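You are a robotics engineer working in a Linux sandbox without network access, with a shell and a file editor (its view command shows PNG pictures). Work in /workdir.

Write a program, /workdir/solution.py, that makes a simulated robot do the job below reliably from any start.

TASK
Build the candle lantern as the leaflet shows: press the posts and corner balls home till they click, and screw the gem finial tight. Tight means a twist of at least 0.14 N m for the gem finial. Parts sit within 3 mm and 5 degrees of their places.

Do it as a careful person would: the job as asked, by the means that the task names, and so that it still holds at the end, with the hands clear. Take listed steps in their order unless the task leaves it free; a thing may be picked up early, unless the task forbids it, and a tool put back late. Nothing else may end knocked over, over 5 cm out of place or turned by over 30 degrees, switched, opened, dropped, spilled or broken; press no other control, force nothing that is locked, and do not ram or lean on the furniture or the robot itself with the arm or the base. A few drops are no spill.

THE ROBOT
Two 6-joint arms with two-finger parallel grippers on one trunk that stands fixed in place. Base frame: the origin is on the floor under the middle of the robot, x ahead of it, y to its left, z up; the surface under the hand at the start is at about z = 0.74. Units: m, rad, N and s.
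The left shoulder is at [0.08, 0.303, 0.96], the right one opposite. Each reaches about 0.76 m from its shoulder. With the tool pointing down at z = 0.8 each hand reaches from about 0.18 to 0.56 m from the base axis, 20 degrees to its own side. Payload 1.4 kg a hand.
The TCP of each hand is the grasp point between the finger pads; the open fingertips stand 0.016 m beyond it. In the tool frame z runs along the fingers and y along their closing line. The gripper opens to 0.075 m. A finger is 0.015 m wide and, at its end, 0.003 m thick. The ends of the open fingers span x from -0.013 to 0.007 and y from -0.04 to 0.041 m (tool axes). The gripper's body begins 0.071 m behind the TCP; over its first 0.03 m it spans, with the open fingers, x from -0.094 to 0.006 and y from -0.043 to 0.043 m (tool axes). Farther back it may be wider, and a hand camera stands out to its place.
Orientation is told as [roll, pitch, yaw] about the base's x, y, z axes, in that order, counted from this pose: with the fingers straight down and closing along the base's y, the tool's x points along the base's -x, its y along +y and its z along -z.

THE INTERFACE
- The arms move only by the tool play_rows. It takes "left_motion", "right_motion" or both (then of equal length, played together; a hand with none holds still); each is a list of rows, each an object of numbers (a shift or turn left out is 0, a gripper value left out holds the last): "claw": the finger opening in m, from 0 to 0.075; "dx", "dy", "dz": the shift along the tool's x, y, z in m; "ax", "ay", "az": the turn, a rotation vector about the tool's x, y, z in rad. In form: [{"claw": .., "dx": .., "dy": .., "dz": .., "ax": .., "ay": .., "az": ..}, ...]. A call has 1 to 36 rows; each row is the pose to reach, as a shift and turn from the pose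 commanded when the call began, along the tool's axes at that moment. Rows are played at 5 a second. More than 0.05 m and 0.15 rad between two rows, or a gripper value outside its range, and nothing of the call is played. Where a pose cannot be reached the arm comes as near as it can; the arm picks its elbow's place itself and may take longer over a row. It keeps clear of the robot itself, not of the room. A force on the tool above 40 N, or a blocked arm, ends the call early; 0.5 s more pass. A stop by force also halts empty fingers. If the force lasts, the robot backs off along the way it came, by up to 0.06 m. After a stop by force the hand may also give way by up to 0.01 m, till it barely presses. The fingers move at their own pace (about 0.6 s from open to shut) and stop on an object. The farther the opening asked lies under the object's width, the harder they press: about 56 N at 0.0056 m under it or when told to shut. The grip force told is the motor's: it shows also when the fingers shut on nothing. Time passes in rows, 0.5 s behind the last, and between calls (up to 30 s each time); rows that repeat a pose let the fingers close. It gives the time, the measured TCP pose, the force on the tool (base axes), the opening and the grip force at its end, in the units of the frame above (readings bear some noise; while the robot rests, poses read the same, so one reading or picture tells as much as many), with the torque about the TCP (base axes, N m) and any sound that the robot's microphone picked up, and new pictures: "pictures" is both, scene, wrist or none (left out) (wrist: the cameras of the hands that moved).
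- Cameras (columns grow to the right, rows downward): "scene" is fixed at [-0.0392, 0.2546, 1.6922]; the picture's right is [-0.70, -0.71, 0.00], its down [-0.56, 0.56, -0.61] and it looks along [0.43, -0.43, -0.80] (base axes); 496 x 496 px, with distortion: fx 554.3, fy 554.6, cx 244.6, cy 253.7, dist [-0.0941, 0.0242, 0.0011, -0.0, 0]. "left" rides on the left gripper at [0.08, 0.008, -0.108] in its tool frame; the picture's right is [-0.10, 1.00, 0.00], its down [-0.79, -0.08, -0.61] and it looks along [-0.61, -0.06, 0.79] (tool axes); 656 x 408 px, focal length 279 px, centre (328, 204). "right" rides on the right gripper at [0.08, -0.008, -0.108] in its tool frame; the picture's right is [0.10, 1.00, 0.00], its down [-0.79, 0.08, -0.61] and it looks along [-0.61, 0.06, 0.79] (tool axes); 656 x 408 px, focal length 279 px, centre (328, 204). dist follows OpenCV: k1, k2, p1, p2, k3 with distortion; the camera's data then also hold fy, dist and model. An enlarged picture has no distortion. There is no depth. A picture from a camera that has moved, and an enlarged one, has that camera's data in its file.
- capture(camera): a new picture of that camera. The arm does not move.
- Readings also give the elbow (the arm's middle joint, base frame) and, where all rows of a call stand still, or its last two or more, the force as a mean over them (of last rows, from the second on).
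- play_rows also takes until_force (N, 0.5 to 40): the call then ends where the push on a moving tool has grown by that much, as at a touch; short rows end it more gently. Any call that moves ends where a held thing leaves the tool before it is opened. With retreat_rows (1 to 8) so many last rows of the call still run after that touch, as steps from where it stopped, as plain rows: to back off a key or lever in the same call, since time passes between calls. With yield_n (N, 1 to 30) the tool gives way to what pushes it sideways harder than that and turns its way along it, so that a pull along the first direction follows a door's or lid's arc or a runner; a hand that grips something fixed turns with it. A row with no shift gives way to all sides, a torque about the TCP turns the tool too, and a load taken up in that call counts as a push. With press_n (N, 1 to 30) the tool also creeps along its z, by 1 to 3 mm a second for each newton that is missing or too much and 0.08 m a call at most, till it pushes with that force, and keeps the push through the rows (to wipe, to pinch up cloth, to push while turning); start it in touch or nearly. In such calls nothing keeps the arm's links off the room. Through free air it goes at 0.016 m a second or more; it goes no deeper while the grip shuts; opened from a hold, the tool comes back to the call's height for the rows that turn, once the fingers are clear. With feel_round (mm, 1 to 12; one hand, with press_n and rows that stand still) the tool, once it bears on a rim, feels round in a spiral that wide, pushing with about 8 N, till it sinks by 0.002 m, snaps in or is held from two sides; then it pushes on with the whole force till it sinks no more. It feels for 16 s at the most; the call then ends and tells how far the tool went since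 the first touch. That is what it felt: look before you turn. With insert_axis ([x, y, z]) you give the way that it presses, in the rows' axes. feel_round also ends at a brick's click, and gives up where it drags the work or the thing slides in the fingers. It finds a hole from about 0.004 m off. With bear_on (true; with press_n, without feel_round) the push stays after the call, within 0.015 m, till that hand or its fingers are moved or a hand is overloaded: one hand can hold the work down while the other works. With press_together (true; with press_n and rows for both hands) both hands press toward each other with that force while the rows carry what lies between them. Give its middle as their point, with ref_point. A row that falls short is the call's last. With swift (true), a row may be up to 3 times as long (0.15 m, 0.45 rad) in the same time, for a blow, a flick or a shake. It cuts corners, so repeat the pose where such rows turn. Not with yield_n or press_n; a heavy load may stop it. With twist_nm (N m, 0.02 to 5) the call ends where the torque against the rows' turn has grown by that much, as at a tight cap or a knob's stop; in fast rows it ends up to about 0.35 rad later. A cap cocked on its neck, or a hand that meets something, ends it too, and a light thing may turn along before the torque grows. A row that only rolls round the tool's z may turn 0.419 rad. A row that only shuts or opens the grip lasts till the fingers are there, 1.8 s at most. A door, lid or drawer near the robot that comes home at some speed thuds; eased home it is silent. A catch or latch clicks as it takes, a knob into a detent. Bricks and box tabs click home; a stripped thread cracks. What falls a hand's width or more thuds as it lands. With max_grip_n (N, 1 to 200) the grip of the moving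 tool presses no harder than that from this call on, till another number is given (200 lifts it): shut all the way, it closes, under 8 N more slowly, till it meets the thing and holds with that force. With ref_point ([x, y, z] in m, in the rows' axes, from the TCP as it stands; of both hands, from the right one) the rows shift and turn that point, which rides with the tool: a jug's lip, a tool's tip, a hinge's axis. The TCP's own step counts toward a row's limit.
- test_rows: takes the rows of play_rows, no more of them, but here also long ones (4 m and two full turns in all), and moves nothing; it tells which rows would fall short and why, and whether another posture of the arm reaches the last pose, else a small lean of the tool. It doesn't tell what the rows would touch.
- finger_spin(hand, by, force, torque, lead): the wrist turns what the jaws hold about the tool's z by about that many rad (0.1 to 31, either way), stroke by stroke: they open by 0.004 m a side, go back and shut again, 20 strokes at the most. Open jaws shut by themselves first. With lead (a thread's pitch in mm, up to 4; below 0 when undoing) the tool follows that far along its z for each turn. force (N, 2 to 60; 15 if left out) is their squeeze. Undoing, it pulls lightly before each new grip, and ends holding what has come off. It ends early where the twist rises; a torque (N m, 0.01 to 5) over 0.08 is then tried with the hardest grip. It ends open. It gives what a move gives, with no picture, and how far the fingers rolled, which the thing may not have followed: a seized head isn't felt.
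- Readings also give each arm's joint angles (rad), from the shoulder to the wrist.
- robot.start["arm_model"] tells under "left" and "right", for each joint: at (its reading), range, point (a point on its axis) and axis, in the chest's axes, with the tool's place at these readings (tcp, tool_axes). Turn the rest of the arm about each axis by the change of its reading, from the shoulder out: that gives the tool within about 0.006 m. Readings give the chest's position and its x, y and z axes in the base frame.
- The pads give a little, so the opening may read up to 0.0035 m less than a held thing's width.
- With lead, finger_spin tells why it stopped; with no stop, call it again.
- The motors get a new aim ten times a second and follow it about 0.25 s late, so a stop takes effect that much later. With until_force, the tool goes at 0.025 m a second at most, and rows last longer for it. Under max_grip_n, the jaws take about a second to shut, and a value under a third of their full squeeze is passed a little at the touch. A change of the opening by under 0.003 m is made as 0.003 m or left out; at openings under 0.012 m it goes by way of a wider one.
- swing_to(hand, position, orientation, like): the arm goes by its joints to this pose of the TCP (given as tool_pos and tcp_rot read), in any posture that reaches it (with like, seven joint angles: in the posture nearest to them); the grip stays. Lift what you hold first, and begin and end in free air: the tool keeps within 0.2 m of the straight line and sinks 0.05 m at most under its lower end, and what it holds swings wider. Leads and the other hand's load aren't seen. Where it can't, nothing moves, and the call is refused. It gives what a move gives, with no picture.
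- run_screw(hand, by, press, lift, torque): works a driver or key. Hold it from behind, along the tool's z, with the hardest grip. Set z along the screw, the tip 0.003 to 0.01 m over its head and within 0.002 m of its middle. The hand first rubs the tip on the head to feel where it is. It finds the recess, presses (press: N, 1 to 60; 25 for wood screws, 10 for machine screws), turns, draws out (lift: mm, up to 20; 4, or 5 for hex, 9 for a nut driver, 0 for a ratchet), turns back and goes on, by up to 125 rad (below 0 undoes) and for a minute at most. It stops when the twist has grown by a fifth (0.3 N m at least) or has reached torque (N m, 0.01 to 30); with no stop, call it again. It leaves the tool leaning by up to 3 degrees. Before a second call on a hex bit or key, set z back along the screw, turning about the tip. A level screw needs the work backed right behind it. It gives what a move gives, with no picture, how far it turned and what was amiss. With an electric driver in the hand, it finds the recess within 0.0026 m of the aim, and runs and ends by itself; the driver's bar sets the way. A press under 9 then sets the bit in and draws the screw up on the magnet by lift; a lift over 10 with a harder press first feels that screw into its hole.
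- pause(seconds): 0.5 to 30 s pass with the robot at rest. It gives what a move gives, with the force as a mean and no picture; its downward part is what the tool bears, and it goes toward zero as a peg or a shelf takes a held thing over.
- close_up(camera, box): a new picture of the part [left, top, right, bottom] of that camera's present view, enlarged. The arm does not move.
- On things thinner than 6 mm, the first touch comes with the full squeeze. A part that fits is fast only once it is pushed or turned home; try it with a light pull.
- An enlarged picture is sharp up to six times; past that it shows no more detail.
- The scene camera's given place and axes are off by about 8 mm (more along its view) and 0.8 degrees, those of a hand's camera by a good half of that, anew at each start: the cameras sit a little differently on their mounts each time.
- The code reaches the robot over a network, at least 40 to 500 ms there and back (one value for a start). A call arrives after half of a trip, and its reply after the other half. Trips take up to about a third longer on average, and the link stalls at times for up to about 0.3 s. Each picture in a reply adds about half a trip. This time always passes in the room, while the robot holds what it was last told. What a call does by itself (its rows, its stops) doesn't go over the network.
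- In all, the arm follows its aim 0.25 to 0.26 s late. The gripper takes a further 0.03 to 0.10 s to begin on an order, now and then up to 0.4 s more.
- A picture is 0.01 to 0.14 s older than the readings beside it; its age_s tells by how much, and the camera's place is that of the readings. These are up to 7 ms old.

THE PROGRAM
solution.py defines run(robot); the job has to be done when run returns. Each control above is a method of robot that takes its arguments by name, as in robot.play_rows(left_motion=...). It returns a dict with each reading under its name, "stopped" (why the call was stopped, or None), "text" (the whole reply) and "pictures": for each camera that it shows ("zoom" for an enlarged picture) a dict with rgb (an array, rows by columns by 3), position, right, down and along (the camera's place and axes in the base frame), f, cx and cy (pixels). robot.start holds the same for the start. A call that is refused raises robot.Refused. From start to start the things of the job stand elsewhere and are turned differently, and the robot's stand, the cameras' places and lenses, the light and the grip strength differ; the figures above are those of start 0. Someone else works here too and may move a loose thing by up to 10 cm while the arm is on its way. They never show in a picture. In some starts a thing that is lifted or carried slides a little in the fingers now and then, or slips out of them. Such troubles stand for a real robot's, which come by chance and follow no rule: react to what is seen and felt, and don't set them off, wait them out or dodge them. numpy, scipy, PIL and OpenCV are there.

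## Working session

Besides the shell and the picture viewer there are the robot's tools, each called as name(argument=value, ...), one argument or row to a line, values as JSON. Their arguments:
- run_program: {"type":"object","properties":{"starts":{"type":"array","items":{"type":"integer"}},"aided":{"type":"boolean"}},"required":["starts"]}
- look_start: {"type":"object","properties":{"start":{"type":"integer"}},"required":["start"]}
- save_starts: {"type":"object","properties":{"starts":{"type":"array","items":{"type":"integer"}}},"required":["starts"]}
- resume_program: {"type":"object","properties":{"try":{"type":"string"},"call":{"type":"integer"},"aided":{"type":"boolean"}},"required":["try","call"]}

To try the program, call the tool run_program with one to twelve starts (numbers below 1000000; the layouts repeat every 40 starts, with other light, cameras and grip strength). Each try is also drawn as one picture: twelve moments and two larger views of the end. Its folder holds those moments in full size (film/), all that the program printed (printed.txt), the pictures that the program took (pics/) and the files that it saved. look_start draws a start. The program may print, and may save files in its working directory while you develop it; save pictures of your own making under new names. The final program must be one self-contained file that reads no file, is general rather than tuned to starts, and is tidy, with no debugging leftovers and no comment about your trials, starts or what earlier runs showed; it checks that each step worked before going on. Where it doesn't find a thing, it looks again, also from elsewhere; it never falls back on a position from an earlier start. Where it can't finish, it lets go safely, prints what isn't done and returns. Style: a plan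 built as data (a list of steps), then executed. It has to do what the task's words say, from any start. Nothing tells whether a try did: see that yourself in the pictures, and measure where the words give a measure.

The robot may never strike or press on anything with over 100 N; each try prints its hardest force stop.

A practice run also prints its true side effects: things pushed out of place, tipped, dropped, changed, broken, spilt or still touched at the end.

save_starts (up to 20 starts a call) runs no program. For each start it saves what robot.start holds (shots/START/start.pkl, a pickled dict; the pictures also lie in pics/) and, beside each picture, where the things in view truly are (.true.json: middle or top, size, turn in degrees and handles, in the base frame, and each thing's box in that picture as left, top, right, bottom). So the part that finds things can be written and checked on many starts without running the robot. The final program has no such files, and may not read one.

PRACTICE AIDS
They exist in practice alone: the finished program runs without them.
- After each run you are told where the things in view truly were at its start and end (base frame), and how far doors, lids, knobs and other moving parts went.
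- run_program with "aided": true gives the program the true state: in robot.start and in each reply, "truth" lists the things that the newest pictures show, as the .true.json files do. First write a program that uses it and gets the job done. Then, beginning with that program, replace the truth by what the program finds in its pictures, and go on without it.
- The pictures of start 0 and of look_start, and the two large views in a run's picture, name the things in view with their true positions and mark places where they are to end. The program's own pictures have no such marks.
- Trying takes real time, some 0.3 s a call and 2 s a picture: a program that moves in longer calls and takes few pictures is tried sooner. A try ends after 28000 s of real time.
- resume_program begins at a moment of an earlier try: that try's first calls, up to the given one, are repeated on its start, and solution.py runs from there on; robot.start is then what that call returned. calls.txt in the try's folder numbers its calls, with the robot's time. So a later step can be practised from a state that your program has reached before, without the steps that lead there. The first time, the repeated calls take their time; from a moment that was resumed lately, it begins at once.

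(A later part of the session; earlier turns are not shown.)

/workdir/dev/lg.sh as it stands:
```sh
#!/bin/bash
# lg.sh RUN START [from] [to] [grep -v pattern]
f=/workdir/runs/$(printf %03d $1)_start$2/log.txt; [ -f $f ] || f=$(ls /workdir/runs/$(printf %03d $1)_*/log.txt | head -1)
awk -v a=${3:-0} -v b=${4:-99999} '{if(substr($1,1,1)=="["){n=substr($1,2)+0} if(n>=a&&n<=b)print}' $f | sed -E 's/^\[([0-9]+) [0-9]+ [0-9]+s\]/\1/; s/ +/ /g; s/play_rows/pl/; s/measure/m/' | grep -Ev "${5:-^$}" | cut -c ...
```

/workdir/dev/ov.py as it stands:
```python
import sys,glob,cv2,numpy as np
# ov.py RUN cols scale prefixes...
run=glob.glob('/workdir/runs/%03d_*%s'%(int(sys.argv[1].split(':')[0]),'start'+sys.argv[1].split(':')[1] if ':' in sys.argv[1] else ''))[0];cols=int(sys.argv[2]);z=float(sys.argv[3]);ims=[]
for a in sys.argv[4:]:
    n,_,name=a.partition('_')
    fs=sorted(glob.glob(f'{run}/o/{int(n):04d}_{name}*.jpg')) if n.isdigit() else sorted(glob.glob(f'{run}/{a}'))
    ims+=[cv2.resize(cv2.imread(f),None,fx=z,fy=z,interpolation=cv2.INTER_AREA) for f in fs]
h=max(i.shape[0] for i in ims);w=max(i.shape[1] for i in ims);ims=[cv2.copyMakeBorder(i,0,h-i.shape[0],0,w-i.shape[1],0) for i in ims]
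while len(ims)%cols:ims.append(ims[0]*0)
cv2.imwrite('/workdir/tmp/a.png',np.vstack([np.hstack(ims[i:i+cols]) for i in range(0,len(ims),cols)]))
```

```bash
cd /workdir; grep -h "CUTS" runs/037_*/log.txt | wc -l;  grep "CUTS" runs/037_*/log.txt | sed 's/runs.037_//; s/np.float64//g' | cut -c1-120 | head -30; W=170 dev/lg.sh 37 58 1020 1072 'xxx' | head -90
```

```text
67
start45/log.txt:[26 47 23s] CUTS 0.20469327879619154 [(0.2776493285556361), (0.17324652078754307)]
start48/log.txt:[51 70 28s] CUTS 0.1302643515232986 [(0.24307425913334296), (0.27026055438855023)]
start48/log.txt:[51 70 28s] CUTS 0.13947717956995886 [(0.21161817521712747), (0.21161817521712747)]
start48/log.txt:[52 70 28s] CUTS 0.1845989785581889 [(0.21375062114129242), (0.21144417841868107)]
start48/log.txt:[72 103 39s] CUTS 0.3061651809355204 [(0.3153168731287945), (0.2232005276400151)]
start48/log.txt:[74 103 39s] CUTS 0.20243519933011478 [(0.2534757503556412), (0.2161743858158487)]
start48/log.txt:[84 122 44s] CUTS 0.8575600661770225 [(0.8440151058972477), (0.8440151058972477)]
start48/log.txt:[84 122 44s] CUTS 0.8667290201340008 [(0.8480962691084819), (0.8480962691084819)]
start48/log.txt:[98 147 47s] CUTS 0.11677202255117701 [(0.23400822894085752), (0.20371678731676515)]
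start48/log.txt:[947 1114 187s] CUTS 0.9640588416156052 [(0.9627448398580396), (0.962747255282203)]
start48/log.txt:[1140 1424 212s] CUTS 0.21485793665702507 [(0.21508692482907674), (0.19255785969655323)]
start48/log.txt:[1145 1430 213s] CUTS 0.22183415989475708 [(0.30248497463257995), (0.23931841671916876)]
start48/log.txt:[1145 1430 213s] CUTS 0.23045813962262732 [(0.3515237681880052), (0.2724134737496561)]
start48/log.txt:[1145 1430 213s] CUTS 0.3461962786887541 [(0.34848176582301105), (0.4367869287531845)]
start48/log.txt:[1154 1445 215s] CUTS 0.7805207485411126 [(0.8061785388586493), (0.799379238876951)]
start48/log.txt:[1159 1450 215s] CUTS 0.9026157507561671 [(0.9016614034292624), (0.9020102678206251)]
start48/log.txt:[1164 1455 216s] CUTS 0.7855584165016549 [(0.7847156800687453), (0.49138674960170864)]
start48/log.txt:[1165 1455 216s] CUTS 0.7760400133813925 [(0.7734233639199034), (0.4983961151362077)]
start48/log.txt:[1168 1461 217s] CUTS 0.8431902793003314 [(0.8394348063171394), (0.49730727735448715)]
start48/log.txt:[1182 1479 218s] CUTS 0.8032353715803022 [(0.7017774278340055), (0.7224017725221713)]
start52/log.txt:[27 40 13s] CUTS 0.17570896750583348 [(0.1988200344217561), (0.1988200344217561)]
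start52/log.txt:[28 40 13s] CUTS 0.2205523736706261 [(0.2993799394425365), (0.2993799394425365)]
start52/log.txt:[37 53 17s] CUTS 0.25588150669912635 [(0.30195615546260185), (0.29943098879141744)]
start58/log.txt:[25 35 12s] CUTS 0.1628872238676643 [(0.6228792461752015), (0.6152090292053799)]
start58/log.txt:[25 35 12s] CUTS 0.6224880065712953 [(0.1585457788564315), (0.28195955715625015)]
start58/log.txt:[27 35 12s] CUTS 0.1963115783045199 [(0.27514101135737223), (0.274107259250727)]
start58/log.txt:[41 60 20s] CUTS 0.15580454989193074 [(0.5509327080235233), (0.6373331830873982)]
start58/log.txt:[41 60 20s] CUTS 0.14621390613229307 [(0.2669718102878035), (0.2463888329000038)]
start58/log.txt:[41 60 20s] CUTS 0.580632726619244 [(0.6045592492038308), (0.6045592492038308)]
start58/log.txt:[42 60 20s] CUTS 0.16712822783819967 [(0.17432988982795958), (0.1717285972095147)]
1020 m r frame True sup 0.88 seen 0.47 surp 2 moved [-0.3 0.8 0.2 0.1 0.1 0.1] z1.7
1020 IN [ 0.39 0.43 0.53 0. 0.07 -0.55]
1021 pl r 2 [0. 0. 0. 0. 0. 0.] F[ 1. -0. 1.] T[0. 0.01 0.04] w30.6 {'stops so far': '1, the hardest at 40 N'}
1022 pl r 5 [ 3.77 -0.4 -35.1 -0.37 0.38 0.22] F[-1. 0. -2.] T[-0.01 -0.04 -0.03] w30.6 {'stops so far': '1, the hardest at 40 N'}
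1023 m r frame True sup 0.89 seen 0.51 surp 0 moved [ 0.7 -0.5 0.1 0. -0. -0. ] z2.0
1024 m r ball 2 True sup 0.85 seen 0.93 surp 0 moved [ 0.2 -0. 0.3 0. -0. 0. ] z4.5
1024 SEATED [True] [ 0.12 -0.03 0.09 0. 0. 0. ]
1024 CHECKPOINT near left ball
1025 pl r 15 [-313.9 -276.21 -126.38 1.71 -7.54 -18.79] F[-1. 3. -3.] T[-0.02 -0.06 -0.03] w30.6 {'stops so far': '1, the hardest at 40 N'}
1026 FETCH ball 1 left cost 16.1 tilt 16 [10.59 -2.84 -4.02] slant 0
1027 pl l 14 [ 68.71 -340.69 193.45 -15.14 3.99 45.35] F[-2. 0. 1.] T[-0.02 0.02 -0.05] w36.2 {'stops so far': '1, the hardest at 40 N'}
1028 m l ball 1 True sup 0.64 seen 0.24 surp 6 moved [-13.3 -3.5 -2.9 -1.2 4.5 -0.8] z4.5
1029 m l left True sup 0.76 seen 1.00 surp 0 moved [-0. -0. 0. -0. -0. -0.] z2.6
1030 pl l 3 [10.2 -8.11 19.12 0.24 3.89 2.18] F[-2. 1. 0.] T[ 0.04 -0.01 0.02] w36.2 {'stops so far': '1, the hardest at 40 N'}
1031 pl l 1 [2.49 0.01 0.61 0.46 0.48 0.76] F[-2. 0. 1.] T[ 0.04 -0.03 0.01] w36.2 {'stops so far': '1, the hardest at 40 N'}
1032 CUTS 0.7082865722440906 [np.float64(0.6713988067078779), np.float64(0.6713988067078779)]
1032 m l ball 1 True sup 0.71 seen 0.54 surp 14 moved [ 0.6 2.8 -0.2 0.9 -2. 0.7] z4.5
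1033 m l left True sup 0.78 seen 1.00 surp 0 moved [-0. -0. 0. -0. 0. -0.] z2.6
1034 pl l 3 [ 1.44 2.65 20.78 -0.37 -1.79 -1.54] F[ 6. -3. 9.] T[-0.15 -0.06 0.04] w36.2 {'stops so far': '1, the hardest at 40 N'}
1035 pl l 2 [ -8.45 1.9 -21.41 -1.04 -1.31 -1.11] F[ 5. -1. -1.] T[-0.04 0.06 0.03] w36.2 {'stops so far': '1, the hardest at 40 N'}
1035 TROUBLE near left ball : the fingers do not get round the ball 1
1036 FETCH ball 3 left cost 16.0 tilt 16 [-2.84 10.59 -4.02] slant 0
1037 pl l 15 [-132.03 28.11 -38.49 36.07 -5.11 -75.53] F[ 1. -0. 2.] T[ 0.01 0.09 -0.08] w36.2 {'stops so far': '1, the hardest at 40 N'}
1038 CUTS 0.3907295497657683 [np.float64(0.39087454007742245), np.float64(0.39087454007742245)]
1038 m l ball 3 True sup 0.39 seen 0.95 surp 16 moved [ 7.2 -0.4 1.6 0.2 4.2 1.7] z4.5
1039 m l left True sup 0.83 seen 1.00 surp 0 moved [-0. -0. 0. 0. -0. -0.] z2.6
1040 pl l 2 [ 1.18 -6.03 14.54 0.3 0.49 0.01] F[1. 1. 1.] T[ 0.01 0.06 -0.02] w36.2 {'stops so far': '1, the hardest at 40 N'}
1041 pl l 1 [ 1.41 -0.19 0.21 -0.17 0.43 0.11] F[-9. -1. 0.] T[ 0.05 -0.09 -0.01] w36.2 {'stops so far': '1, the hardest at 40 N'}
1042 pl l 1 [ 0.3 1.54 -0.36 -0.27 0.02 0.09] F[1. 1. 0.] T[ 0.05 0.03 -0.03] w36.2 {'stops so far': '1, the hardest at 40 N'}
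1043 pl l 1 [ 0.33 1.65 -0.39 -0.27 0.02 0.09] F[-2. 0. -0.] T[ 0.03 -0.05 0.03] w36.2 {'stops so far': '1, the hardest at 40 N'}
1044 CUTS 0.385664400215799 [np.float64(0.20235503655908096), np.float64(0.20235503655908096)]
1044 CUTS 0.3767543055980363 [np.float64(0.37129760448188237), np.float64(0.37129760448188237)]
1044 m l ball 3 True sup 0.39 seen 0.95 surp 19 moved [ 2.4 -0.6 -1. 1.1 0.9 0.4] z4.5
1045 m l left True sup 0.83 seen 1.00 surp 0 moved [-0. -0. 0. 0. -0. -0.] z2.6
1046 pl l 3 [-0.48 -3.7 22.11 -0.58 -1.24 -0.3 ] F[-0. 2. 2.] T[-0.04 0.07 -0.05] w36.2 {'stops so far': '1, the hardest at 40 N'}
1047 pl l 2 [ 0.85 10.57 -21.05 -0.61 0.37 0.06] F[ 9. 0. -2.] T[-0.04 -0.05 0.02] w36.2 {'stops so far': '1, the hardest at 40 N'}
1047 TROUBLE near left ball : the fingers do not get round the ball 3
1048 FETCH ball 3 left cost 68.0 tilt 12 [-2.78 11.23 -1.55] slant 0
1049 pl l 4 [ 7.93 -9.45 -13.95 -3.15 -13.4 -5.57] F[-10. 0. 0.] T[-0.06 -0.1 -0.01] w30.2 {'stops so far': '1, the hardest at 40 N'}
1050 CUTS 0.23418091677153857 [np.float64(0.2724330336601921), np.float64(0.2321279161056841)]
1050 CUTS 0.30583835889658334 [np.float64(0.2788436904423807), np.float64(0.4101974261665525)]
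1050 m l ball 3 False sup 0.23 seen 0.82 surp -1 moved [ 0. -0. 0. 0. -0. -0.] z4.5
1051 m l left True sup 0.83 seen 1.00 surp 0 moved [-0. -0. 0. 0. -0. -0.] z2.6
1052 pl l 1 [ 0.33 -4.42 -1.36 0.9 0.17 -0.34] F[-8. 0. 0.] T[ 0.01 -0.06 -0.07] w30.2 {'stops so far': '1, the hardest at 40 N'}
1052 TROUBLE near left ball : the ball 3 is not where it should be
1054 pl l 16 [ 23.57 74.89 -204.02 4.48 6.87 97.43] F[-1. -0. -1.] T[ 0.04 -0.04 0. ] w14.2 {'stops so far': '1, the hardest at 40 N'}
1055 m l plinth None sup 0.72 seen 0.09 surp -1 moved [-0. 0. 0. -0. 0. -0.] z1.0
1055 m l rack True sup 0.82 seen 0.64 surp 2 moved [-1.7 -0.9 0.6 -0.1 0.2 -0. ] z1.0
1055 m l tray True sup 0.78 seen 0.34 surp 1 moved [ 0.9 0.1 0. -0. 0. 0.1] z1.0
1056 m l ball 3 False sup 0.19 seen 0.95 surp -1 moved [-0. -0. 0. -0. -0. 0.] z4.5
1056 FRONT 250.76650320900706 196.30786993922234
1058 pl l 17 [ -2.23 2.69 5.29 -10.52 23. 100.32] F[ 5. -2. 2.] T[-0.08 0. 0.02] w14.2 {'stops so far': '1, the hardest at 40 N'}
1059 m l plinth None sup 0.00 seen 0.00 surp -1 moved [ 0. -0. -0. 0. 0. 0.] z1.0
1059 m l rack True sup 0.84 seen 0.73 surp 1 moved [-0.5 -1. 0.8 -0.1 -0. -0.1] z1.0
1059 m l tray None sup 0.88 seen 0.02 surp -1 moved [-0. 0. 0. 0. -0. -0.] z1.0
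1060 m l ball 3 False sup 0.16 seen 0.93 surp -1 moved [ 0. 0. -0. -0. 0. 0.] z4.5
1060 FRONT 250.76650320900706 196.30311900233326
1062 pl l 13 [ 57.94 -95.5 14.01 5.95 -28.09 -70.97] F[3. 1. 1.] T[ 0.02 0.02 -0.04] w14.2 {'stops so far': '1, the hardest at 40 N'}
1063 m l plinth None sup 0.68 seen 0.33 surp -1 moved [-0. 0. 0. -0. 0. -0.] z1.0
1063 m l rack True sup 0.76 seen 0.85 surp 2 moved [-1.1 0.9 -0.5 0.1 0.2 0.2] z1.0
1063 m l tray True sup 0.74 seen 0.20 surp 0 moved [-0.1 -0. 0.3 -0. -0. -0. ] z1.0
1064 CUTS 0.7258387672717664 [np.float64(0.29797981693381026), np.float64(0.29797981693381026)]
1064 m l ball 3 True sup 0.73 seen 0.13 surp 13 moved [ 15.9 2.4 12.4 -113.2 2. -1. ] z4.5
1064 FRONT 250.76650320900706 196.22194074498495
1065 FETCH ball 3 left cost 5.8 tilt 37 [-7.26 4.19 8.13] slant 0
1066 pl l 9 [-115.57 97.66 210.45 -3.05 -26.64 -2.97] F[-3. 0. 1.] T[ 0.04 0.02 -0.02] w36.2 {'stops so far': '1, the hardest at 40 N'}
1067 m l ball 3 False sup 0.18 seen 0.74 surp -1 moved [-0. 0. 0. -0. -0. -0.] z4.5
1068 m l left True sup 0.84 seen 1.00 surp 0 moved [-0. 0. 0. -0. -0. -0.] z2.6
1069 pl l 1 [ 3.34 -2.06 3.46 0.59 0.18 0.17] F[-4. -1. 1.] T[ 0.07 -0.02 0.06] w36.2 {'stops so far': '1, the hardest at 40 N'}
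1069 TROUBLE near left ball : the ball 3 is not where it should be
1071 pl l 14 [ 19.56 -107.87 -233.39 11.32 54.4 65.1 ] F[ 4. -2. 0.] T[-0.03 -0.04 0.07] w14.2 {'stops so far': '1, the hardest at 40 N'}
1072 m l plinth None sup 0.00 seen 0.00 surp -1 moved [-0. 0. 0. -0. -0. -0.] z1.0
1072 m l rack True sup 0.80 seen 0.61 surp 2 moved [-1.5 -0.8 0.2 -0.1 0.1 -0.1] z1.0
1072 m l tray None sup 0.00 seen 0.00 surp -1 moved [-0. 0. 0. 0. -0. 0.] z1.0
```

```bash
cd /workdir; W=170 dev/lg.sh 37 58 1150 1181 'xxx' | head -70; grep -n "REST\|SHORT\|TEXT" runs/037_*/log.txt | cut -c1-230
```

```text
1150 m l ball 3 True sup 0.72 seen 0.65 surp 1 moved [-0.4 -0.6 0.2 24.9 1.7 6.4] z4.5
1150 ALIGN [ 0.5 0.33 7.07 25.02 1.79 7.15] doubt 0.29
1151 pl r 7 [ 1.84 2. 1.15 21.64 -11.17 10.33] F[0. 0. 2.] T[-0.03 0.08 -0.04] w21.4 {'stops so far': '1, the hardest at 40 N'}
1152 pl r 4 [-2.59 0.06 15.51 0.64 -0.48 0.12] F[5. 3. 2.] T[-0.09 -0.06 0.06] w21.4 {'stops so far': '1, the hardest at 40 N'}
1153 pl r 13 [ 1.32 -0.06 -2.1 0.28 0.15 0.1 ] F[ 0. -1. 2.] T[-0.09 -0.03 0.01] w21.4 {'stops so far': '1, the hardest at 40 N'}
1153 DOWN [-1.65 0.4 2.11 -0.43 0.49 -0.27]
1154 pl r 1 [ 0.12 -0.16 3.4 -0.28 -0.15 -0.1 ] F[1. 0. 4.] T[-0.05 -0.04 -0.03] w21.4 {'stops so far': '1, the hardest at 40 N'}
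1155 pl r 13 [ 0.39 0.27 -3. 0.39 -0.25 0.15] F[ 0. -2. 2.] T[-0.03 -0.04 -0.04] w21.4 {'stops so far': '1, the hardest at 40 N'}
1155 DOWN [-2.11 0.79 2.16 -0.61 0.01 -0.17]
1156 pl r 13 [ 0.23 -0.35 0.2 0.34 -0.12 0.12] F[ 1. -0. 2.] T[0.06 0. 0.01] w21.4 {'stops so far': '1, the hardest at 40 N'}
1156 PUSHED 12 [-2.32 0.96 2.16 -0.85 -0.01 -0.36] False
1157 pl r 13 [-0.22 -0.16 0.87 0.31 -0.22 0.23] F[ 0. -1. 1.] T[0.03 0.06 0.01] w21.4 {'heard': 'snap', 'stops so far': '1, the hardest at 40 N'}
1157 PUSHED 20 [-2.21 0.8 0.85 -1.34 -0.05 -0.58] True
1158 m r ball 3 True sup 0.81 seen 0.64 surp 0 moved [ 0.1 -0. -0.1 -0. 0. -0. ] z4.5
1159 m r frame True sup 0.87 seen 0.34 surp 5 moved [-1.1 0.8 0.5 -0.2 0.1 0.4] z1.9
1160 m l frame True sup 0.74 seen 0.41 surp 5 moved [-0.4 -0.3 0.3 -0.1 -0.1 0.1] z2.9
1161 m l ball 3 True sup 0.54 seen 0.20 surp 0 moved [-0.3 0.1 0.2 0.1 0.3 -0.4] z4.5
1161 IN [-0.76 0.29 0.46 -1.13 0.2 -1.47]
1162 pl r 2 [0. 0. 0. 0. 0. 0.] F[ 0. -0. 1.] T[-0.02 0.01 -0.02] w29.4 {'stops so far': '1, the hardest at 40 N'}
1163 pl r 5 [ 3.91 0.01 -35.47 0.21 0.03 0.26] F[-4. -4. -3.] T[ 0.11 -0.05 0.03] w29.4 {'stops so far': '1, the hardest at 40 N'}
1164 m r frame True sup 0.88 seen 0.44 surp 2 moved [-0.5 -0.2 -0.2 -0.2 0.2 0.1] z2.0
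1165 m r ball 3 True sup 0.59 seen 0.93 surp 0 moved [ 0. 0.2 -0.1 -0. -0. -0. ] z4.5
1166 m l frame True sup 0.76 seen 0.53 surp 1 moved [ 0.4 0.3 0.1 -0. -0. -0.1] z2.9
1167 CUTS 0.8235096663686353 [np.float64(0.8191000126155004), np.float64(0.822475008098176)]
1167 m l ball 3 True sup 0.82 seen 0.81 surp 6 moved [-0.4 0.1 0.6 -2. 0.8 0.1] z4.5
1167 SEATED [True, True] [-0.32 0.17 0.46 -2. 0.75 0.01]
1167 CHECKPOINT near right ball
1167 TROUBLE near right ball : the ball 1 is where no hand can take it
1168 pl r 18 [-125.94 -475.61 -96.27 -3.08 -7.98 30.99] F[-1. 2. -2.] T[-0.06 -0.05 -0.02] w29.4 {'stops so far': '1, the hardest at 40 N'}
1170 pl l 11 [ 59.41 -21.08 -218.7 -14.9 45.85 -33.54] F[-0. -0. -3.] T[-0.04 -0.01 0. ] w14.2 {'stops so far': '1, the hardest at 40 N'}
1171 m l plinth True sup 0.73 seen 0.21 surp 1 moved [-0.5 1. -0.1 0.1 -0. 0.3] z1.0
1171 m l rack True sup 0.80 seen 0.79 surp 3 moved [0.1 1.4 0.4 0. 0. 0.2] z1.0
1171 m l tray None sup 0.89 seen 0.07 surp -1 moved [ 0. -0. 0. -0. 0. 0.] z1.0
1172 CUTS 0.3938709594874548 [np.float64(0.3586508971839156), np.float64(0.3666466335889898)]
1172 CUTS 0.47465079407577054 [np.float64(0.3526654920354097), np.float64(0.3410169262062511)]
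1172 m l ball 1 True sup 0.47 seen 0.42 surp 18 moved [-11.9 -1. -0.6 -0.1 1.4 1.1] z4.5
1172 FRONT 250.76650320900706 196.05251310597592
1172 TROUBLE near right ball : the ball 1 is where no hand can take it
1174 pl l 6 [ 22.75 88.93 -11.38 -0.88 -4.46 -29.1 ] F[-2. -0. -1.] T[ 0.02 -0.04 -0.02] w14.2 {'stops so far': '1, the hardest at 40 N'}
1175 m l plinth True sup 0.78 seen 0.18 surp 1 moved [ 0.9 0.9 -0.5 0.1 -0.1 -0.1] z1.0
1175 m l rack True sup 0.79 seen 0.79 surp 3 moved [-1.2 0.1 -0.3 -0. 0.2 0.1] z1.0
1175 m l tray True sup 0.76 seen 0.54 surp 1 moved [ 0.9 0.1 0.2 -0. -0. 0.1] z1.0
1176 CUTS 0.36712315524181166 [np.float64(0.3920629943960241), np.float64(0.41094552909707943)]
1176 CUTS 0.8515314763031038 [np.float64(0.5892534439602409), np.float64(0.6123502283394255)]
1176 m l ball 1 True sup 0.85 seen 0.35 surp 10 moved [ 6.7 0.6 3.2 0.8 -3.5 -0.6] z4.5
1176 FRONT 250.76650320900706 196.02767316085007
1176 TROUBLE near right ball : the ball 1 is where no hand can take it
1178 pl l 6 [ 54.5 23.79 3.23 -1.37 -2.42 -25.97] F[ 2. -0. 0.] T[ 0.02 0. -0.04] w14.2 {'stops so far': '1, the hardest at 40 N'}
1179 m l plinth None sup 0.00 seen 0.00 surp -1 moved [-0. 0. 0. -0. -0. -0.] z1.0
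1179 m l rack True sup 0.77 seen 0.92 surp 1 moved [-0.6 0.7 -0.3 0. 0.1 0.1] z1.0
1179 m l tray None sup 0.00 seen 0.00 surp -1 moved [-0. -0. 0. -0. 0. -0.] z1.0
1180 CUTS 0.6160191011498307 [np.float64(0.5367618325941053), np.float64(0.6513239204691692)]
1180 m l ball 1 True sup 0.62 seen 0.41 surp 10 moved [ 0.2 -0.3 -1.6 2.1 -3.8 0.9] z4.5
1180 FRONT 250.76650320900706 195.9658442098923
1180 TROUBLE near right ball : the ball 1 is where no hand can take it
1180 plinth room [330.4 -83.4 752.4] yaw 5 tilt 0
1180 rack room [454.7 199. 757.6] yaw -1 tilt 0
1180 frame plinth [331.2 -84.2 871.1] yaw 5 tilt 1
1180 roof room [ 542.9 -408.9 773.4] yaw 1 tilt 0
1180 cup plinth [330.4 -83.5 772. ] yaw 20 tilt 0
1180 candle cup [330.3 -83.5 797.3] yaw -115 tilt 1
1180 finial room [ 359.4 -433.9 759.6] yaw -21 tilt 0
1180 ball 2 frame [ 388.9 -132.2 883.7] yaw -70 tilt 1
1180 ball 3 frame [273.3 -36.2 884.8] yaw 65 tilt 1
1180 ball 4 frame [378.6 -26. 885.2] yaw 35 tilt 1
1180 tray room [ 466.1 -324.7 756.1] yaw 1 tilt 0
1180 post 1 plinth [375.7 -29. 808.8] yaw 6 tilt 0
1180 post 2 plinth [ 384.7 -128.5 808.6] yaw -85 tilt 0
1180 post 3 plinth [276. -38. 808.4] yaw 5 tilt 0
1180 post 4 plinth [ 285.1 -137.5 808.4] yaw -83 tilt 0
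runs/037_start40/log.txt:1394:[1210 1850 176s]    TEXT stopped in row 9 (right hand): the torque grew by the amount asked; the commanded pose is now the measured one
runs/037_start40/log.txt:1399:[1213 1854 177s]    TEXT stopped in row 3 (right hand): the torque grew by the amount asked; the commanded pose is now the measured one
runs/037_start45/log.txt:1391:[1198 1401 190s]    TEXT stopped in row 3 (right hand): the torque grew by the amount asked; the commanded pose is now the measured one
runs/037_start45/log.txt:1396:[1201 1403 191s]    TEXT stopped in row 3 (right hand): the torque grew by the amount asked; the commanded pose is now the measured one
runs/037_start48/log.txt:1796:[1568 2044 260s]    TEXT stopped in row 7 (left hand): the torque grew by the amount asked; the commanded pose is now the measured one
runs/037_start48/log.txt:1801:[1571 2046 261s]    TEXT stopped in row 3 (left hand): the torque grew by the amount asked; the commanded pose is now the measured one
runs/037_start52/log.txt:1529:[1333 1484 198s]    TEXT stopped in row 14 (right hand): the torque grew by the amount asked; the commanded pose is now the measured one
runs/037_start52/log.txt:1534:[1336 1485 198s]    TEXT stopped in row 3 (right hand): the torque grew by the amount asked; the commanded pose is now the measured one
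runs/037_start58/log.txt:278:[232 355 59s]    TEXT heard: snap | stops so far: 1, the hardest at 40 N | stopped in row 7 (right hand): the force on the tool passed its limit at 40 N (the readings are from after the stop); the comm
runs/037_start59/log.txt:1532:[1327 1782 208s]    TEXT stopped in row 14 (right hand): the torque grew by the amount asked; the commanded pose is now the measured one
runs/037_start59/log.txt:1537:[1330 1784 208s]    TEXT stopped in row 3 (right hand): the torque grew by the amount asked; the commanded pose is now the measured one
runs/037_start60/log.txt:1426:[1241 1646 189s]    TEXT stopped in row 6 (right hand): the torque grew by the amount asked; the commanded pose is now the measured one
runs/037_start60/log.txt:1431:[1244 1649 190s]    TEXT stopped in row 4 (right hand): the torque grew by the amount asked; the commanded pose is now the measured one
runs/037_start61/log.txt:1554:[1361 1478 206s]    TEXT stopped in row 10 (right hand): the torque grew by the amount asked; the commanded pose is now the measured one
runs/037_start61/log.txt:1559:[1364 1479 206s]    TEXT stopped in row 3 (right hand): the torque grew by the amount asked; the commanded pose is now the measured one
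runs/037_start62/log.txt:838:[742 885 122s]    SHORT left hand out of reach, approached as far as the arm can: row 5 (row 5: the arm would meet the robot's body; short by 0.006 m and 0.017 rad)
runs/037_start62/log.txt:839:[742 885 122s] REST [ -6.22   7.39 -14.81   2.45   2.18  -0.43]
runs/037_start62/log.txt:1299:[1134 1375 170s]    SHORT right hand out of reach, approached as far as the arm can: row 4 (row 4: joint 4 at its end (1 is at the shoulder); short by 0.009 m and 0.0 rad)
runs/037_start62/log.txt:1565:[1375 1770 196s]    TEXT stopped in row 6 (right hand): the torque grew by the amount asked; the commanded pose is now the measured one
runs/037_start62/log.txt:1570:[1378 1773 196s]    TEXT stopped in row 3 (right hand): the torque grew by the amount asked; the commanded pose is now the measured one
runs/037_start63/log.txt:1458:[1269 1472 223s]    TEXT stopped in row 4 (right hand): the torque grew by the amount asked; the commanded pose is now the measured one
runs/037_start63/log.txt:1463:[1272 1473 223s]    TEXT stopped in row 3 (right hand): the torque grew by the amount asked; the commanded pose is now the measured one
```

```bash
cd /workdir; W=170 dev/lg.sh 37 58 20 50 'xxx' | grep -v "CUTS" | grep "ball\|cup" | head -30; W=200 dev/lg.sh 37 58 226 236 'xxx' | sed "s/{'stops.*//" ; grep -n "FETCH ball" runs/037_start58/log.txt;  python dev/ov.py 37:58 4 0.6 25 26 41 42 1028 1032 1038 1044 1050 1064 1172 1176
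```

```text
24 examine ball 1 sup 0.21 seen 0.94 col 1.00 [ 0.24 -0.08 0.74] tilt 0/0
25 examine ball 1 sup 0.62 seen 0.60 col 1.00 [0.45 0.27 0.75] tilt 111/0
26 examine ball 2 sup 0.83 seen 0.95 col 0.93 [ 0.29 -0.21 0.74] tilt 11/0
27 examine ball 3 sup 0.24 seen 0.60 col 1.00 [0.51 0.28 0.76] tilt 0/0
28 examine ball 3 sup 0.19 seen 0.93 col 1.00 [ 0.24 -0.08 0.74] tilt 0/0
29 examine ball 3 sup 0.17 seen 0.75 col 1.00 [0.46 0.32 0.74] tilt 3/0
30 examine ball 3 sup 0.19 seen 0.94 col 0.97 [ 0.24 -0.04 0.75] tilt 0/0
41 examine ball 3 sup 0.64 seen 0.65 col 1.00 [0.59 0.28 0.75] tilt 111/0
42 examine ball 4 sup 0.17 seen 0.62 col 0.93 [0.36 0.29 0.75] tilt 0/0
226 pl r 4 [ 2.14 5.06 12.15 -0.18 0.26 0.17] F[5. 3. 1.] T[-0.04 0.05 0.02] w5.1 
227 pl r 4 [-1.18 -1.52 0.05 0.16 0.23 0.05] F[2. 2. 1.] T[-0.03 0.05 0.01] w5.1 
228 m r plinth True sup 0.71 seen 0.66 surp 1 moved [ 0.1 -0.5 -0. 0. 0. -0.1] z1.8
229 m r post 1 True sup 0.80 seen 0.78 surp 0 moved [-0. -0. 0.3 0. -0. -0. ] z3.9
230 pl r 3 [-1.25 -0.2 11.01 -0.14 0.08 0.08] F[-1. 1. 1.] T[-0.06 -0.01 -0.01] w5.1 
231 pl r 3 [-0.55 -0.14 10.08 0.13 -0.05 0.01] F[1. 1. 2.] T[-0.06 0.01 -0.01] w5.1 
232 pl r 13 [-0.67 -0.2 0.73 0.01 -0.2 -0.06] F[1. 0. 1.] T[0.04 0.01 0.03] w7.0 {'stopped': 'stopped in row 7 (right hand): the force on the tool passed its limit at 40 N (the readings are from after
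232 TEXT heard: snap | stops so far: 1, the hardest at 40 N | stopped in row 7 (right hand): the force on the tool passed its limit at 40 N (the readings are from after the stop); the commanded pose i
232 POKED 26 [-0.62 -0.41 -6.95] True
233 pl r 6 [ -0.22 -0.85 -30.1 0.02 -0. 0. ] F[-1. -0. -4.] T[ 0.08 -0.01 0.01] w7.0 
234 pl r 2 [0. 0. 0. 0. 0. 0.] F[-1. -0. -1.] T[0.01 0.02 0.02] w14.1 
234 CHECKPOINT far right post
235 pl r 18 [-357.41 -367.02 -80.01 -2.66 2.07 -8.67] F[-0. 3. -2.] T[-0.08 0.03 -0.07] w14.1 
236 FETCH post 2 left cost 2.1 tilt 24 [-5.08 0. 84.49] slant 0
1003:[879 1079 166s] FETCH ball 4 right cost 2.2 tilt 3 [-0.  -2.  11.5] slant 0
1081:[945 1181 172s] FETCH ball 2 right cost 2.7 tilt 8 [-2.   0.  11.5] slant 0
1174:[1026 1308 188s] FETCH ball 1 left cost 16.1 tilt 16 [10.59 -2.84 -4.02] slant 0
1186:[1036 1319 189s] FETCH ball 3 left cost 16.0 tilt 16 [-2.84 10.59 -4.02] slant 0
1202:[1048 1333 192s] FETCH ball 3 left cost 68.0 tilt 12 [-2.78 11.23 -1.55] slant 0
1229:[1065 1355 195s] FETCH ball 3 left cost 5.8 tilt 37 [-7.26  4.19  8.13] slant 0
1261:[1085 1383 200s] FETCH ball 3 right cost 2.0 tilt 10 [ 1.13  4.2  10.83] slant 0
```

View /workdir/tmp/a.png

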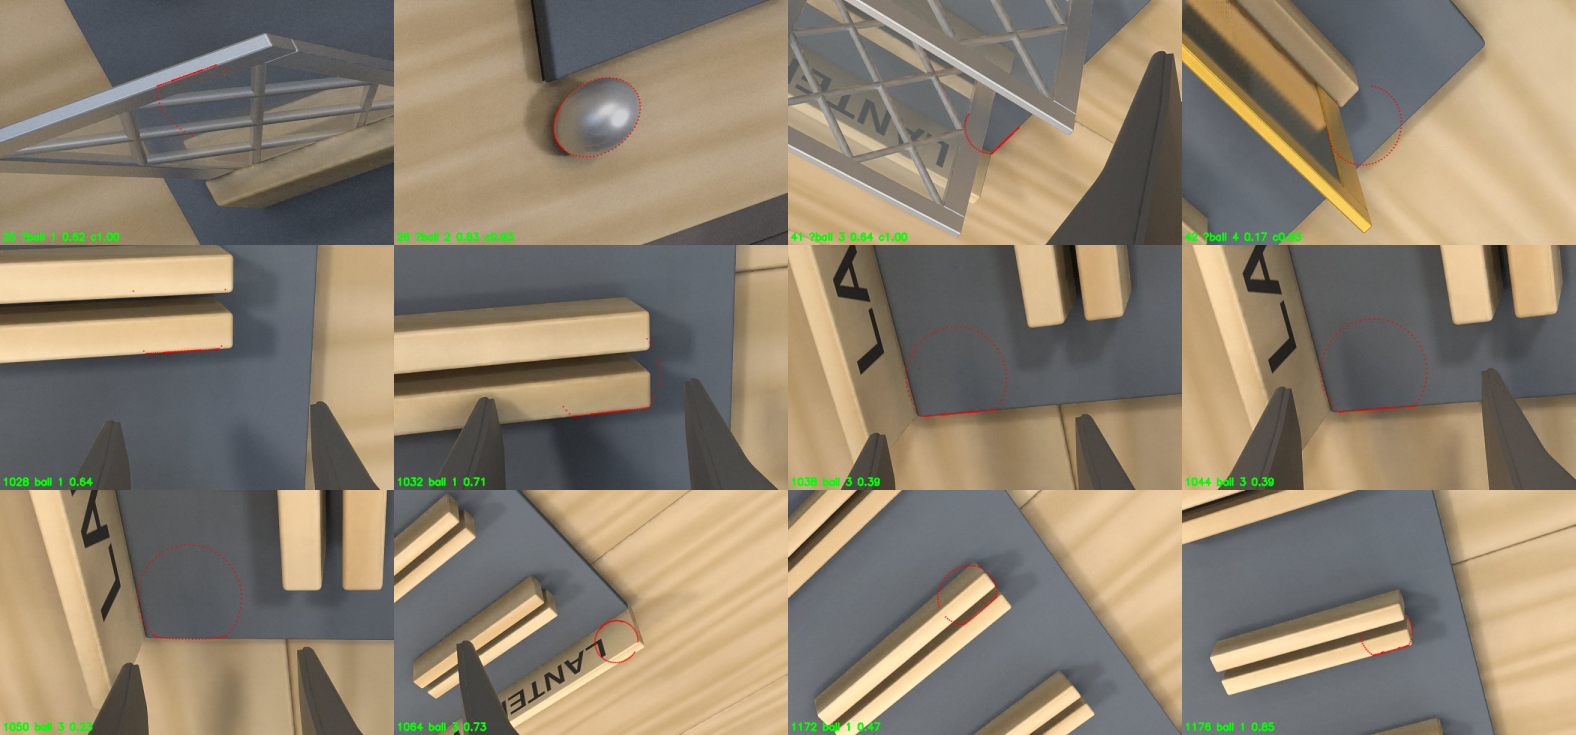

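```bash
cd /workdir; W=170 dev/lg.sh 37 58 1083 1151 'xxx' | sed "s/{'stops.*//; s/np.float64//g" | grep "ball\|ALIGN\|CUTS\|INSPECT\|REGRASP\|DOWN"; echo; W=150 dev/lg.sh 37 62 732 765 'xxx' | grep -v " m [lr] \(post\|plinth\)"; W=150 dev/lg.sh 37 62 1128 1140 'xxx'
```

```text
1083 examine ball 3 sup 0.72 seen 0.83 col 1.00 [ 0.47 -0.41 0.75] tilt 21/0
1085 FETCH ball 3 right cost 2.0 tilt 10 [ 1.13 4.2 10.83] slant 0
1087 m r ball 3 True sup 0.87 seen 0.94 surp 1 moved [ 1.4 -0.8 -0.7 0.1 -0.3 0.4] z4.5
1090 m r ball 3 True sup 0.86 seen 0.95 surp 0 moved [-0.3 -0.1 -0. 0.2 -0.1 0.3] z4.5
1095 m r ball 3 True sup 0.69 seen 0.64 surp 2 moved [ 0.1 -0. 0.3 8.5 5.1 2.1] z4.5
1096 m r ball 3 True sup 0.74 seen 0.63 surp 0 moved [-0. 0.1 0.1 -0.6 -0.5 -0.3] z4.5
1099 m r ball 3 True sup 0.83 seen 0.63 surp 0 moved [-0.1 0. -0. -0.1 -0.8 -0.2] z4.5
1100 ALIGN [ 2.01 0.01 19.02 -0.18 -1.03 -0.27] doubt 0.66
1104 m r ball 3 True sup 0.83 seen 0.65 surp 0 moved [-0. 0. 0. -0.5 -0.6 0.2] z4.5
1105 ALIGN [-0.53 0.88 6.54 -0.78 -0.43 0.4 ] doubt 0.62
1107 m r ball 3 True sup 0.84 seen 0.65 surp 0 moved [-0. 0. 0. -0.2 -0.6 0. ] z4.5
1108 ALIGN [ 0.92 -0.4 4.04 -0.32 -0.46 -0.16] doubt 0.58
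1110 DOWN [ 0.52 -0.09 9.57 0.2 -0.62 0.48]
1111 m r ball 3 True sup 0.75 seen 0.67 surp 0 moved [ 0. -0. -0. 0.4 -0.6 0.6] z4.5
1114 m r ball 3 True sup 0.87 seen 0.66 surp 0 moved [-0. 0. -0. 0. -0.1 0. ] z4.5
1115 ALIGN [-0.9 -0.23 10.03 0.18 -0.24 0.74] doubt 0.57
1117 m r ball 3 True sup 0.86 seen 0.64 surp 0 moved [-0. 0. 0. 0. -0.1 0. ] z4.5
1118 ALIGN [ 0.69 0.95 8.16 -0.09 -0.1 0. ] doubt 0.56
1120 m r ball 3 True sup 0.84 seen 0.65 surp 0 moved [-0. 0. 0. -0.1 -0.3 -0. ] z4.5
1121 ALIGN [ 0.44 0.42 6.08 -0.19 -0.37 -0.03] doubt 0.55
1123 DOWN [-0.28 0.2 9.16 0.39 -0.13 -0.6 ]
1124 m r ball 3 True sup 0.75 seen 0.66 surp 0 moved [-0. 0. 0. 0.1 -0.7 0.1] z4.5
1130 m r ball 3 True sup 0.87 seen 0.64 surp 0 moved [ 0. -0. -0. 0.3 -0.1 0.2] z4.5
1133 CUTS 0.4286212362262221 [(0.9121435206714966), (0.885330378156579)]
1133 m l ball 3 True sup 0.89 seen 0.33 surp 3 moved [ -0.1 0.2 1.2 -15.6 -22.3 0.4] z4.5
1133 ALIGN [ -0.98 -2.56 9.52 -17.05 -21.69 3.37] doubt 1.28
1136 m r ball 3 True sup 0.79 seen 0.65 surp 1 moved [ 0. 0. -0.5 0. 0. 0. ] z4.5
1139 CUTS 0.7326450672765801 [(0.9102856262136553), (0.7387665316031593)]
1139 m l ball 3 True sup 0.91 seen 0.48 surp 21 moved [-0. 0.3 0.7 -8.2 3.2 -5. ] z4.5
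1139 ALIGN [ 0.31 1.41 9.2 -8.23 3.24 -4.44] doubt 1.45
1141 m r ball 3 True sup 0.72 seen 0.64 surp 1 moved [ 0.4 -0.1 -0.9 0. -0. 0.1] z4.5
1144 CUTS 0.7108031642753393 [(0.8843830784081369), (0.7160087350984378)]
1144 m l ball 3 True sup 0.88 seen 0.52 surp 4 moved [ -0.4 -0.2 1.5 -15.9 5.3 -23.3] z4.5
1144 ALIGN [ 0.75 2.13 4.41 -16.09 4.81 -27.17] doubt 0.31
1147 m r ball 3 True sup 0.75 seen 0.64 surp 1 moved [-0.1 0.2 -0.4 -0.1 0.2 0.5] z4.5
1150 m l ball 3 True sup 0.72 seen 0.65 surp 1 moved [-0.4 -0.6 0.2 24.9 1.7 6.4] z4.5
1150 ALIGN [ 0.5 0.33 7.07 25.02 1.79 7.15] doubt 0.29

732 pl l 13 [-5.36 -0.25 -6.46 0.57 -0.61 0.03] F[-0. 2. -0.] T[-0.12 0.02 -0.04] w1.9 
732 DOWN [-5.14 2.26 19.92 0.55 0.12 -0.72]
733 m l pane 2 None sup 0.60 seen 0.19 surp -1 moved [ 0. 0. 0. -0. 0. 0.] z1.8
740 m r pane 2 True sup 0.57 seen 0.50 surp 10 moved [ 0.8 0.6 -1. 0.3 0.5 0.7] z2.8
741 pl l 5 [26.4 3.98 13.41 0.81 0.22 0.58] F[ 3. -10. -0.] T[ 0.14 0.1 -0.04] w1.9 
742 pl l 13 [-2.34 0.21 -0.86 0.03 0.04 0.08] F[ 2. -4. 3.] T[0.17 0.15 0.02] w1.9 
742 SHORT left hand out of reach, approached as far as the arm can: row 5 (row 5: the arm would meet the robot's body; short by 0.006 m and 0.017 rad)
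742 REST [ -6.22 7.39 -14.81 2.45 2.18 -0.43]
743 pl l 1 [-15.08 -7.36 -5.58 1.36 -2.17 -2.11] F[-0. 3. -0.] T[0.16 0.1 0.05] w1.9 
743 DOWN [-0.49 -1.8 1.18 -0.57 -0.35 -0.74]
744 m l pane 2 None sup 0.00 seen 0.00 surp -1 moved [-0. 0. 0. 0. 0. -0.] z1.8
751 m r pane 2 True sup 0.63 seen 0.48 surp 3 moved [ 0.5 0.7 -0.1 0.3 -0. 0.3] z2.8
751 IN [ 1.48 -0.71 1.48 -0.17 -0.42 0.04]
752 pl l 2 [0. 0. 0. 0. 0. 0.] F[ 0. 0. -0.] T[-0.02 -0.01 0.03] w10.1 
753 pl l 9 [-28.7 0.74 -64.6 0.24 0.05 0.52] F[-0. 2. -1.] T[-0.03 -0.02 -0.01] w10.1 
755 m l pane 2 None sup 0.84 seen 0.18 surp -1 moved [ 0. 0. 0. 0. -0. -0.] z2.5
757 m r pane 2 True sup 0.73 seen 0.59 surp 11 moved [-3.6 4.3 -1.7 -1. 0.1 -0.3] z2.8
757 SEATED [None, True] [-0.13 0.18 -1.19 -1.07 0.11 0.64]
757 CHECKPOINT front lattice pane
758 pl r 21 [ 164.74 97.9 -269.81 38.46 51. 119.06] F[-4. 5. -4.] T[ 0. -0.08 0.1 ] w16.1 
759 FETCH pane 3 left cost 6.7 tilt 37 [-8.86 0. 79.68] slant -10
760 pl l 19 [-189.4 370.93 242.07 50.46 3.74 66.55] F[-14. 0. -3.] T[ 0.04 -0.03 0.01] w16.1 
761 m l rack True sup 0.80 seen 0.53 surp 1 moved [0.2 0.4 0.2 0. 0.1 0.2] z1.5
762 m l pane 3 True sup 0.72 seen 0.63 surp 1 moved [-0.3 -0.8 -0.3 0.1 -1.8 0.1] z2.2
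763 m l left True sup 0.82 seen 1.00 surp 0 moved [ 0. -0. 0. 0. -0. -0.] z2.6
764 pl l 3 [ 4.99 -6.39 18.65 -1.31 0.28 0.76] F[10. 0. 1.] T[ 0.02 0.07 -0.03] w16.1 
765 m l pane 3 True sup 0.70 seen 0.67 surp 1 moved [-0.4 -1.3 -0.5 -0. 0. -0.1] z2.0
1128 m l left True sup 0.75 seen 1.00 surp 0 moved [ 0. 0. -0. -0. -0. 0.] z2.6
1129 pl l 3 [ 1.36 2.84 23.36 -0.26 0.51 -0.15] F[2. 0. 4.] T[ 0.1 0.02 -0.02] w40.1 
1130 pl l 1 [ 0.27 -1.27 0.14 0.27 -0.06 -0.22] F[-1. 1. 0.] T[ 0.01 0.02 -0.03] w40.1 
1131 pl l 1 [-0.78 -0.07 0.96 0.08 -0.21 0.02] F[0. 0. 0.] T[0.01 0.01 0. ] w40.1 
1132 pl l 2 [0. 0. 0. 0. 0. 0.] F[ 0. -0. -1.] T[-0.02 0.06 -0.04] w26.9 
1133 pl r 2 [0. 0. 0. 0. 0. 0.] F[-0. 0. -0.] T[-0.03 0.01 0.03] w40.8 
1134 pl r 5 [ -1.67 0.49 -38.28 -0.07 -0.33 -0.06] F[-1. 2. -1.] T[ 0.07 -0.01 -0.1 ] w40.8 
1134 SHORT right hand out of reach, approached as far as the arm can: row 4 (row 4: joint 4 at its end (1 is at the shoulder); short by 0.009 m and 0.
1135 m r finial True sup 0.66 seen 0.91 surp 1 moved [ 0.5 -0.9 0.2 -0. 0.1 -0.5] z4.5
1136 m l finial True sup 0.76 seen 0.79 surp 3 moved [-1. 0.8 0.3 0.1 -0.2 0.5] z4.5
1137 m l finial True sup 0.79 seen 0.80 surp 0 moved [-0. 0. -0. 0. -0. 0.] z4.5
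1137 PLACE costs [1.14 2.12 3.25]
1138 pl r 25 [ 139.36 177.03 -338.3 86.9 2.33 132.18] F[-0. 1. -0.] T[ 0.02 -0.03 0.03] w40.8 
1140 pl l 23 [ 82.54 19.76 -5.65 0.38 81.43 -97.45] F[-3. 5. -3.] T[-0.06 0.01 -0.03] w26.9 
```

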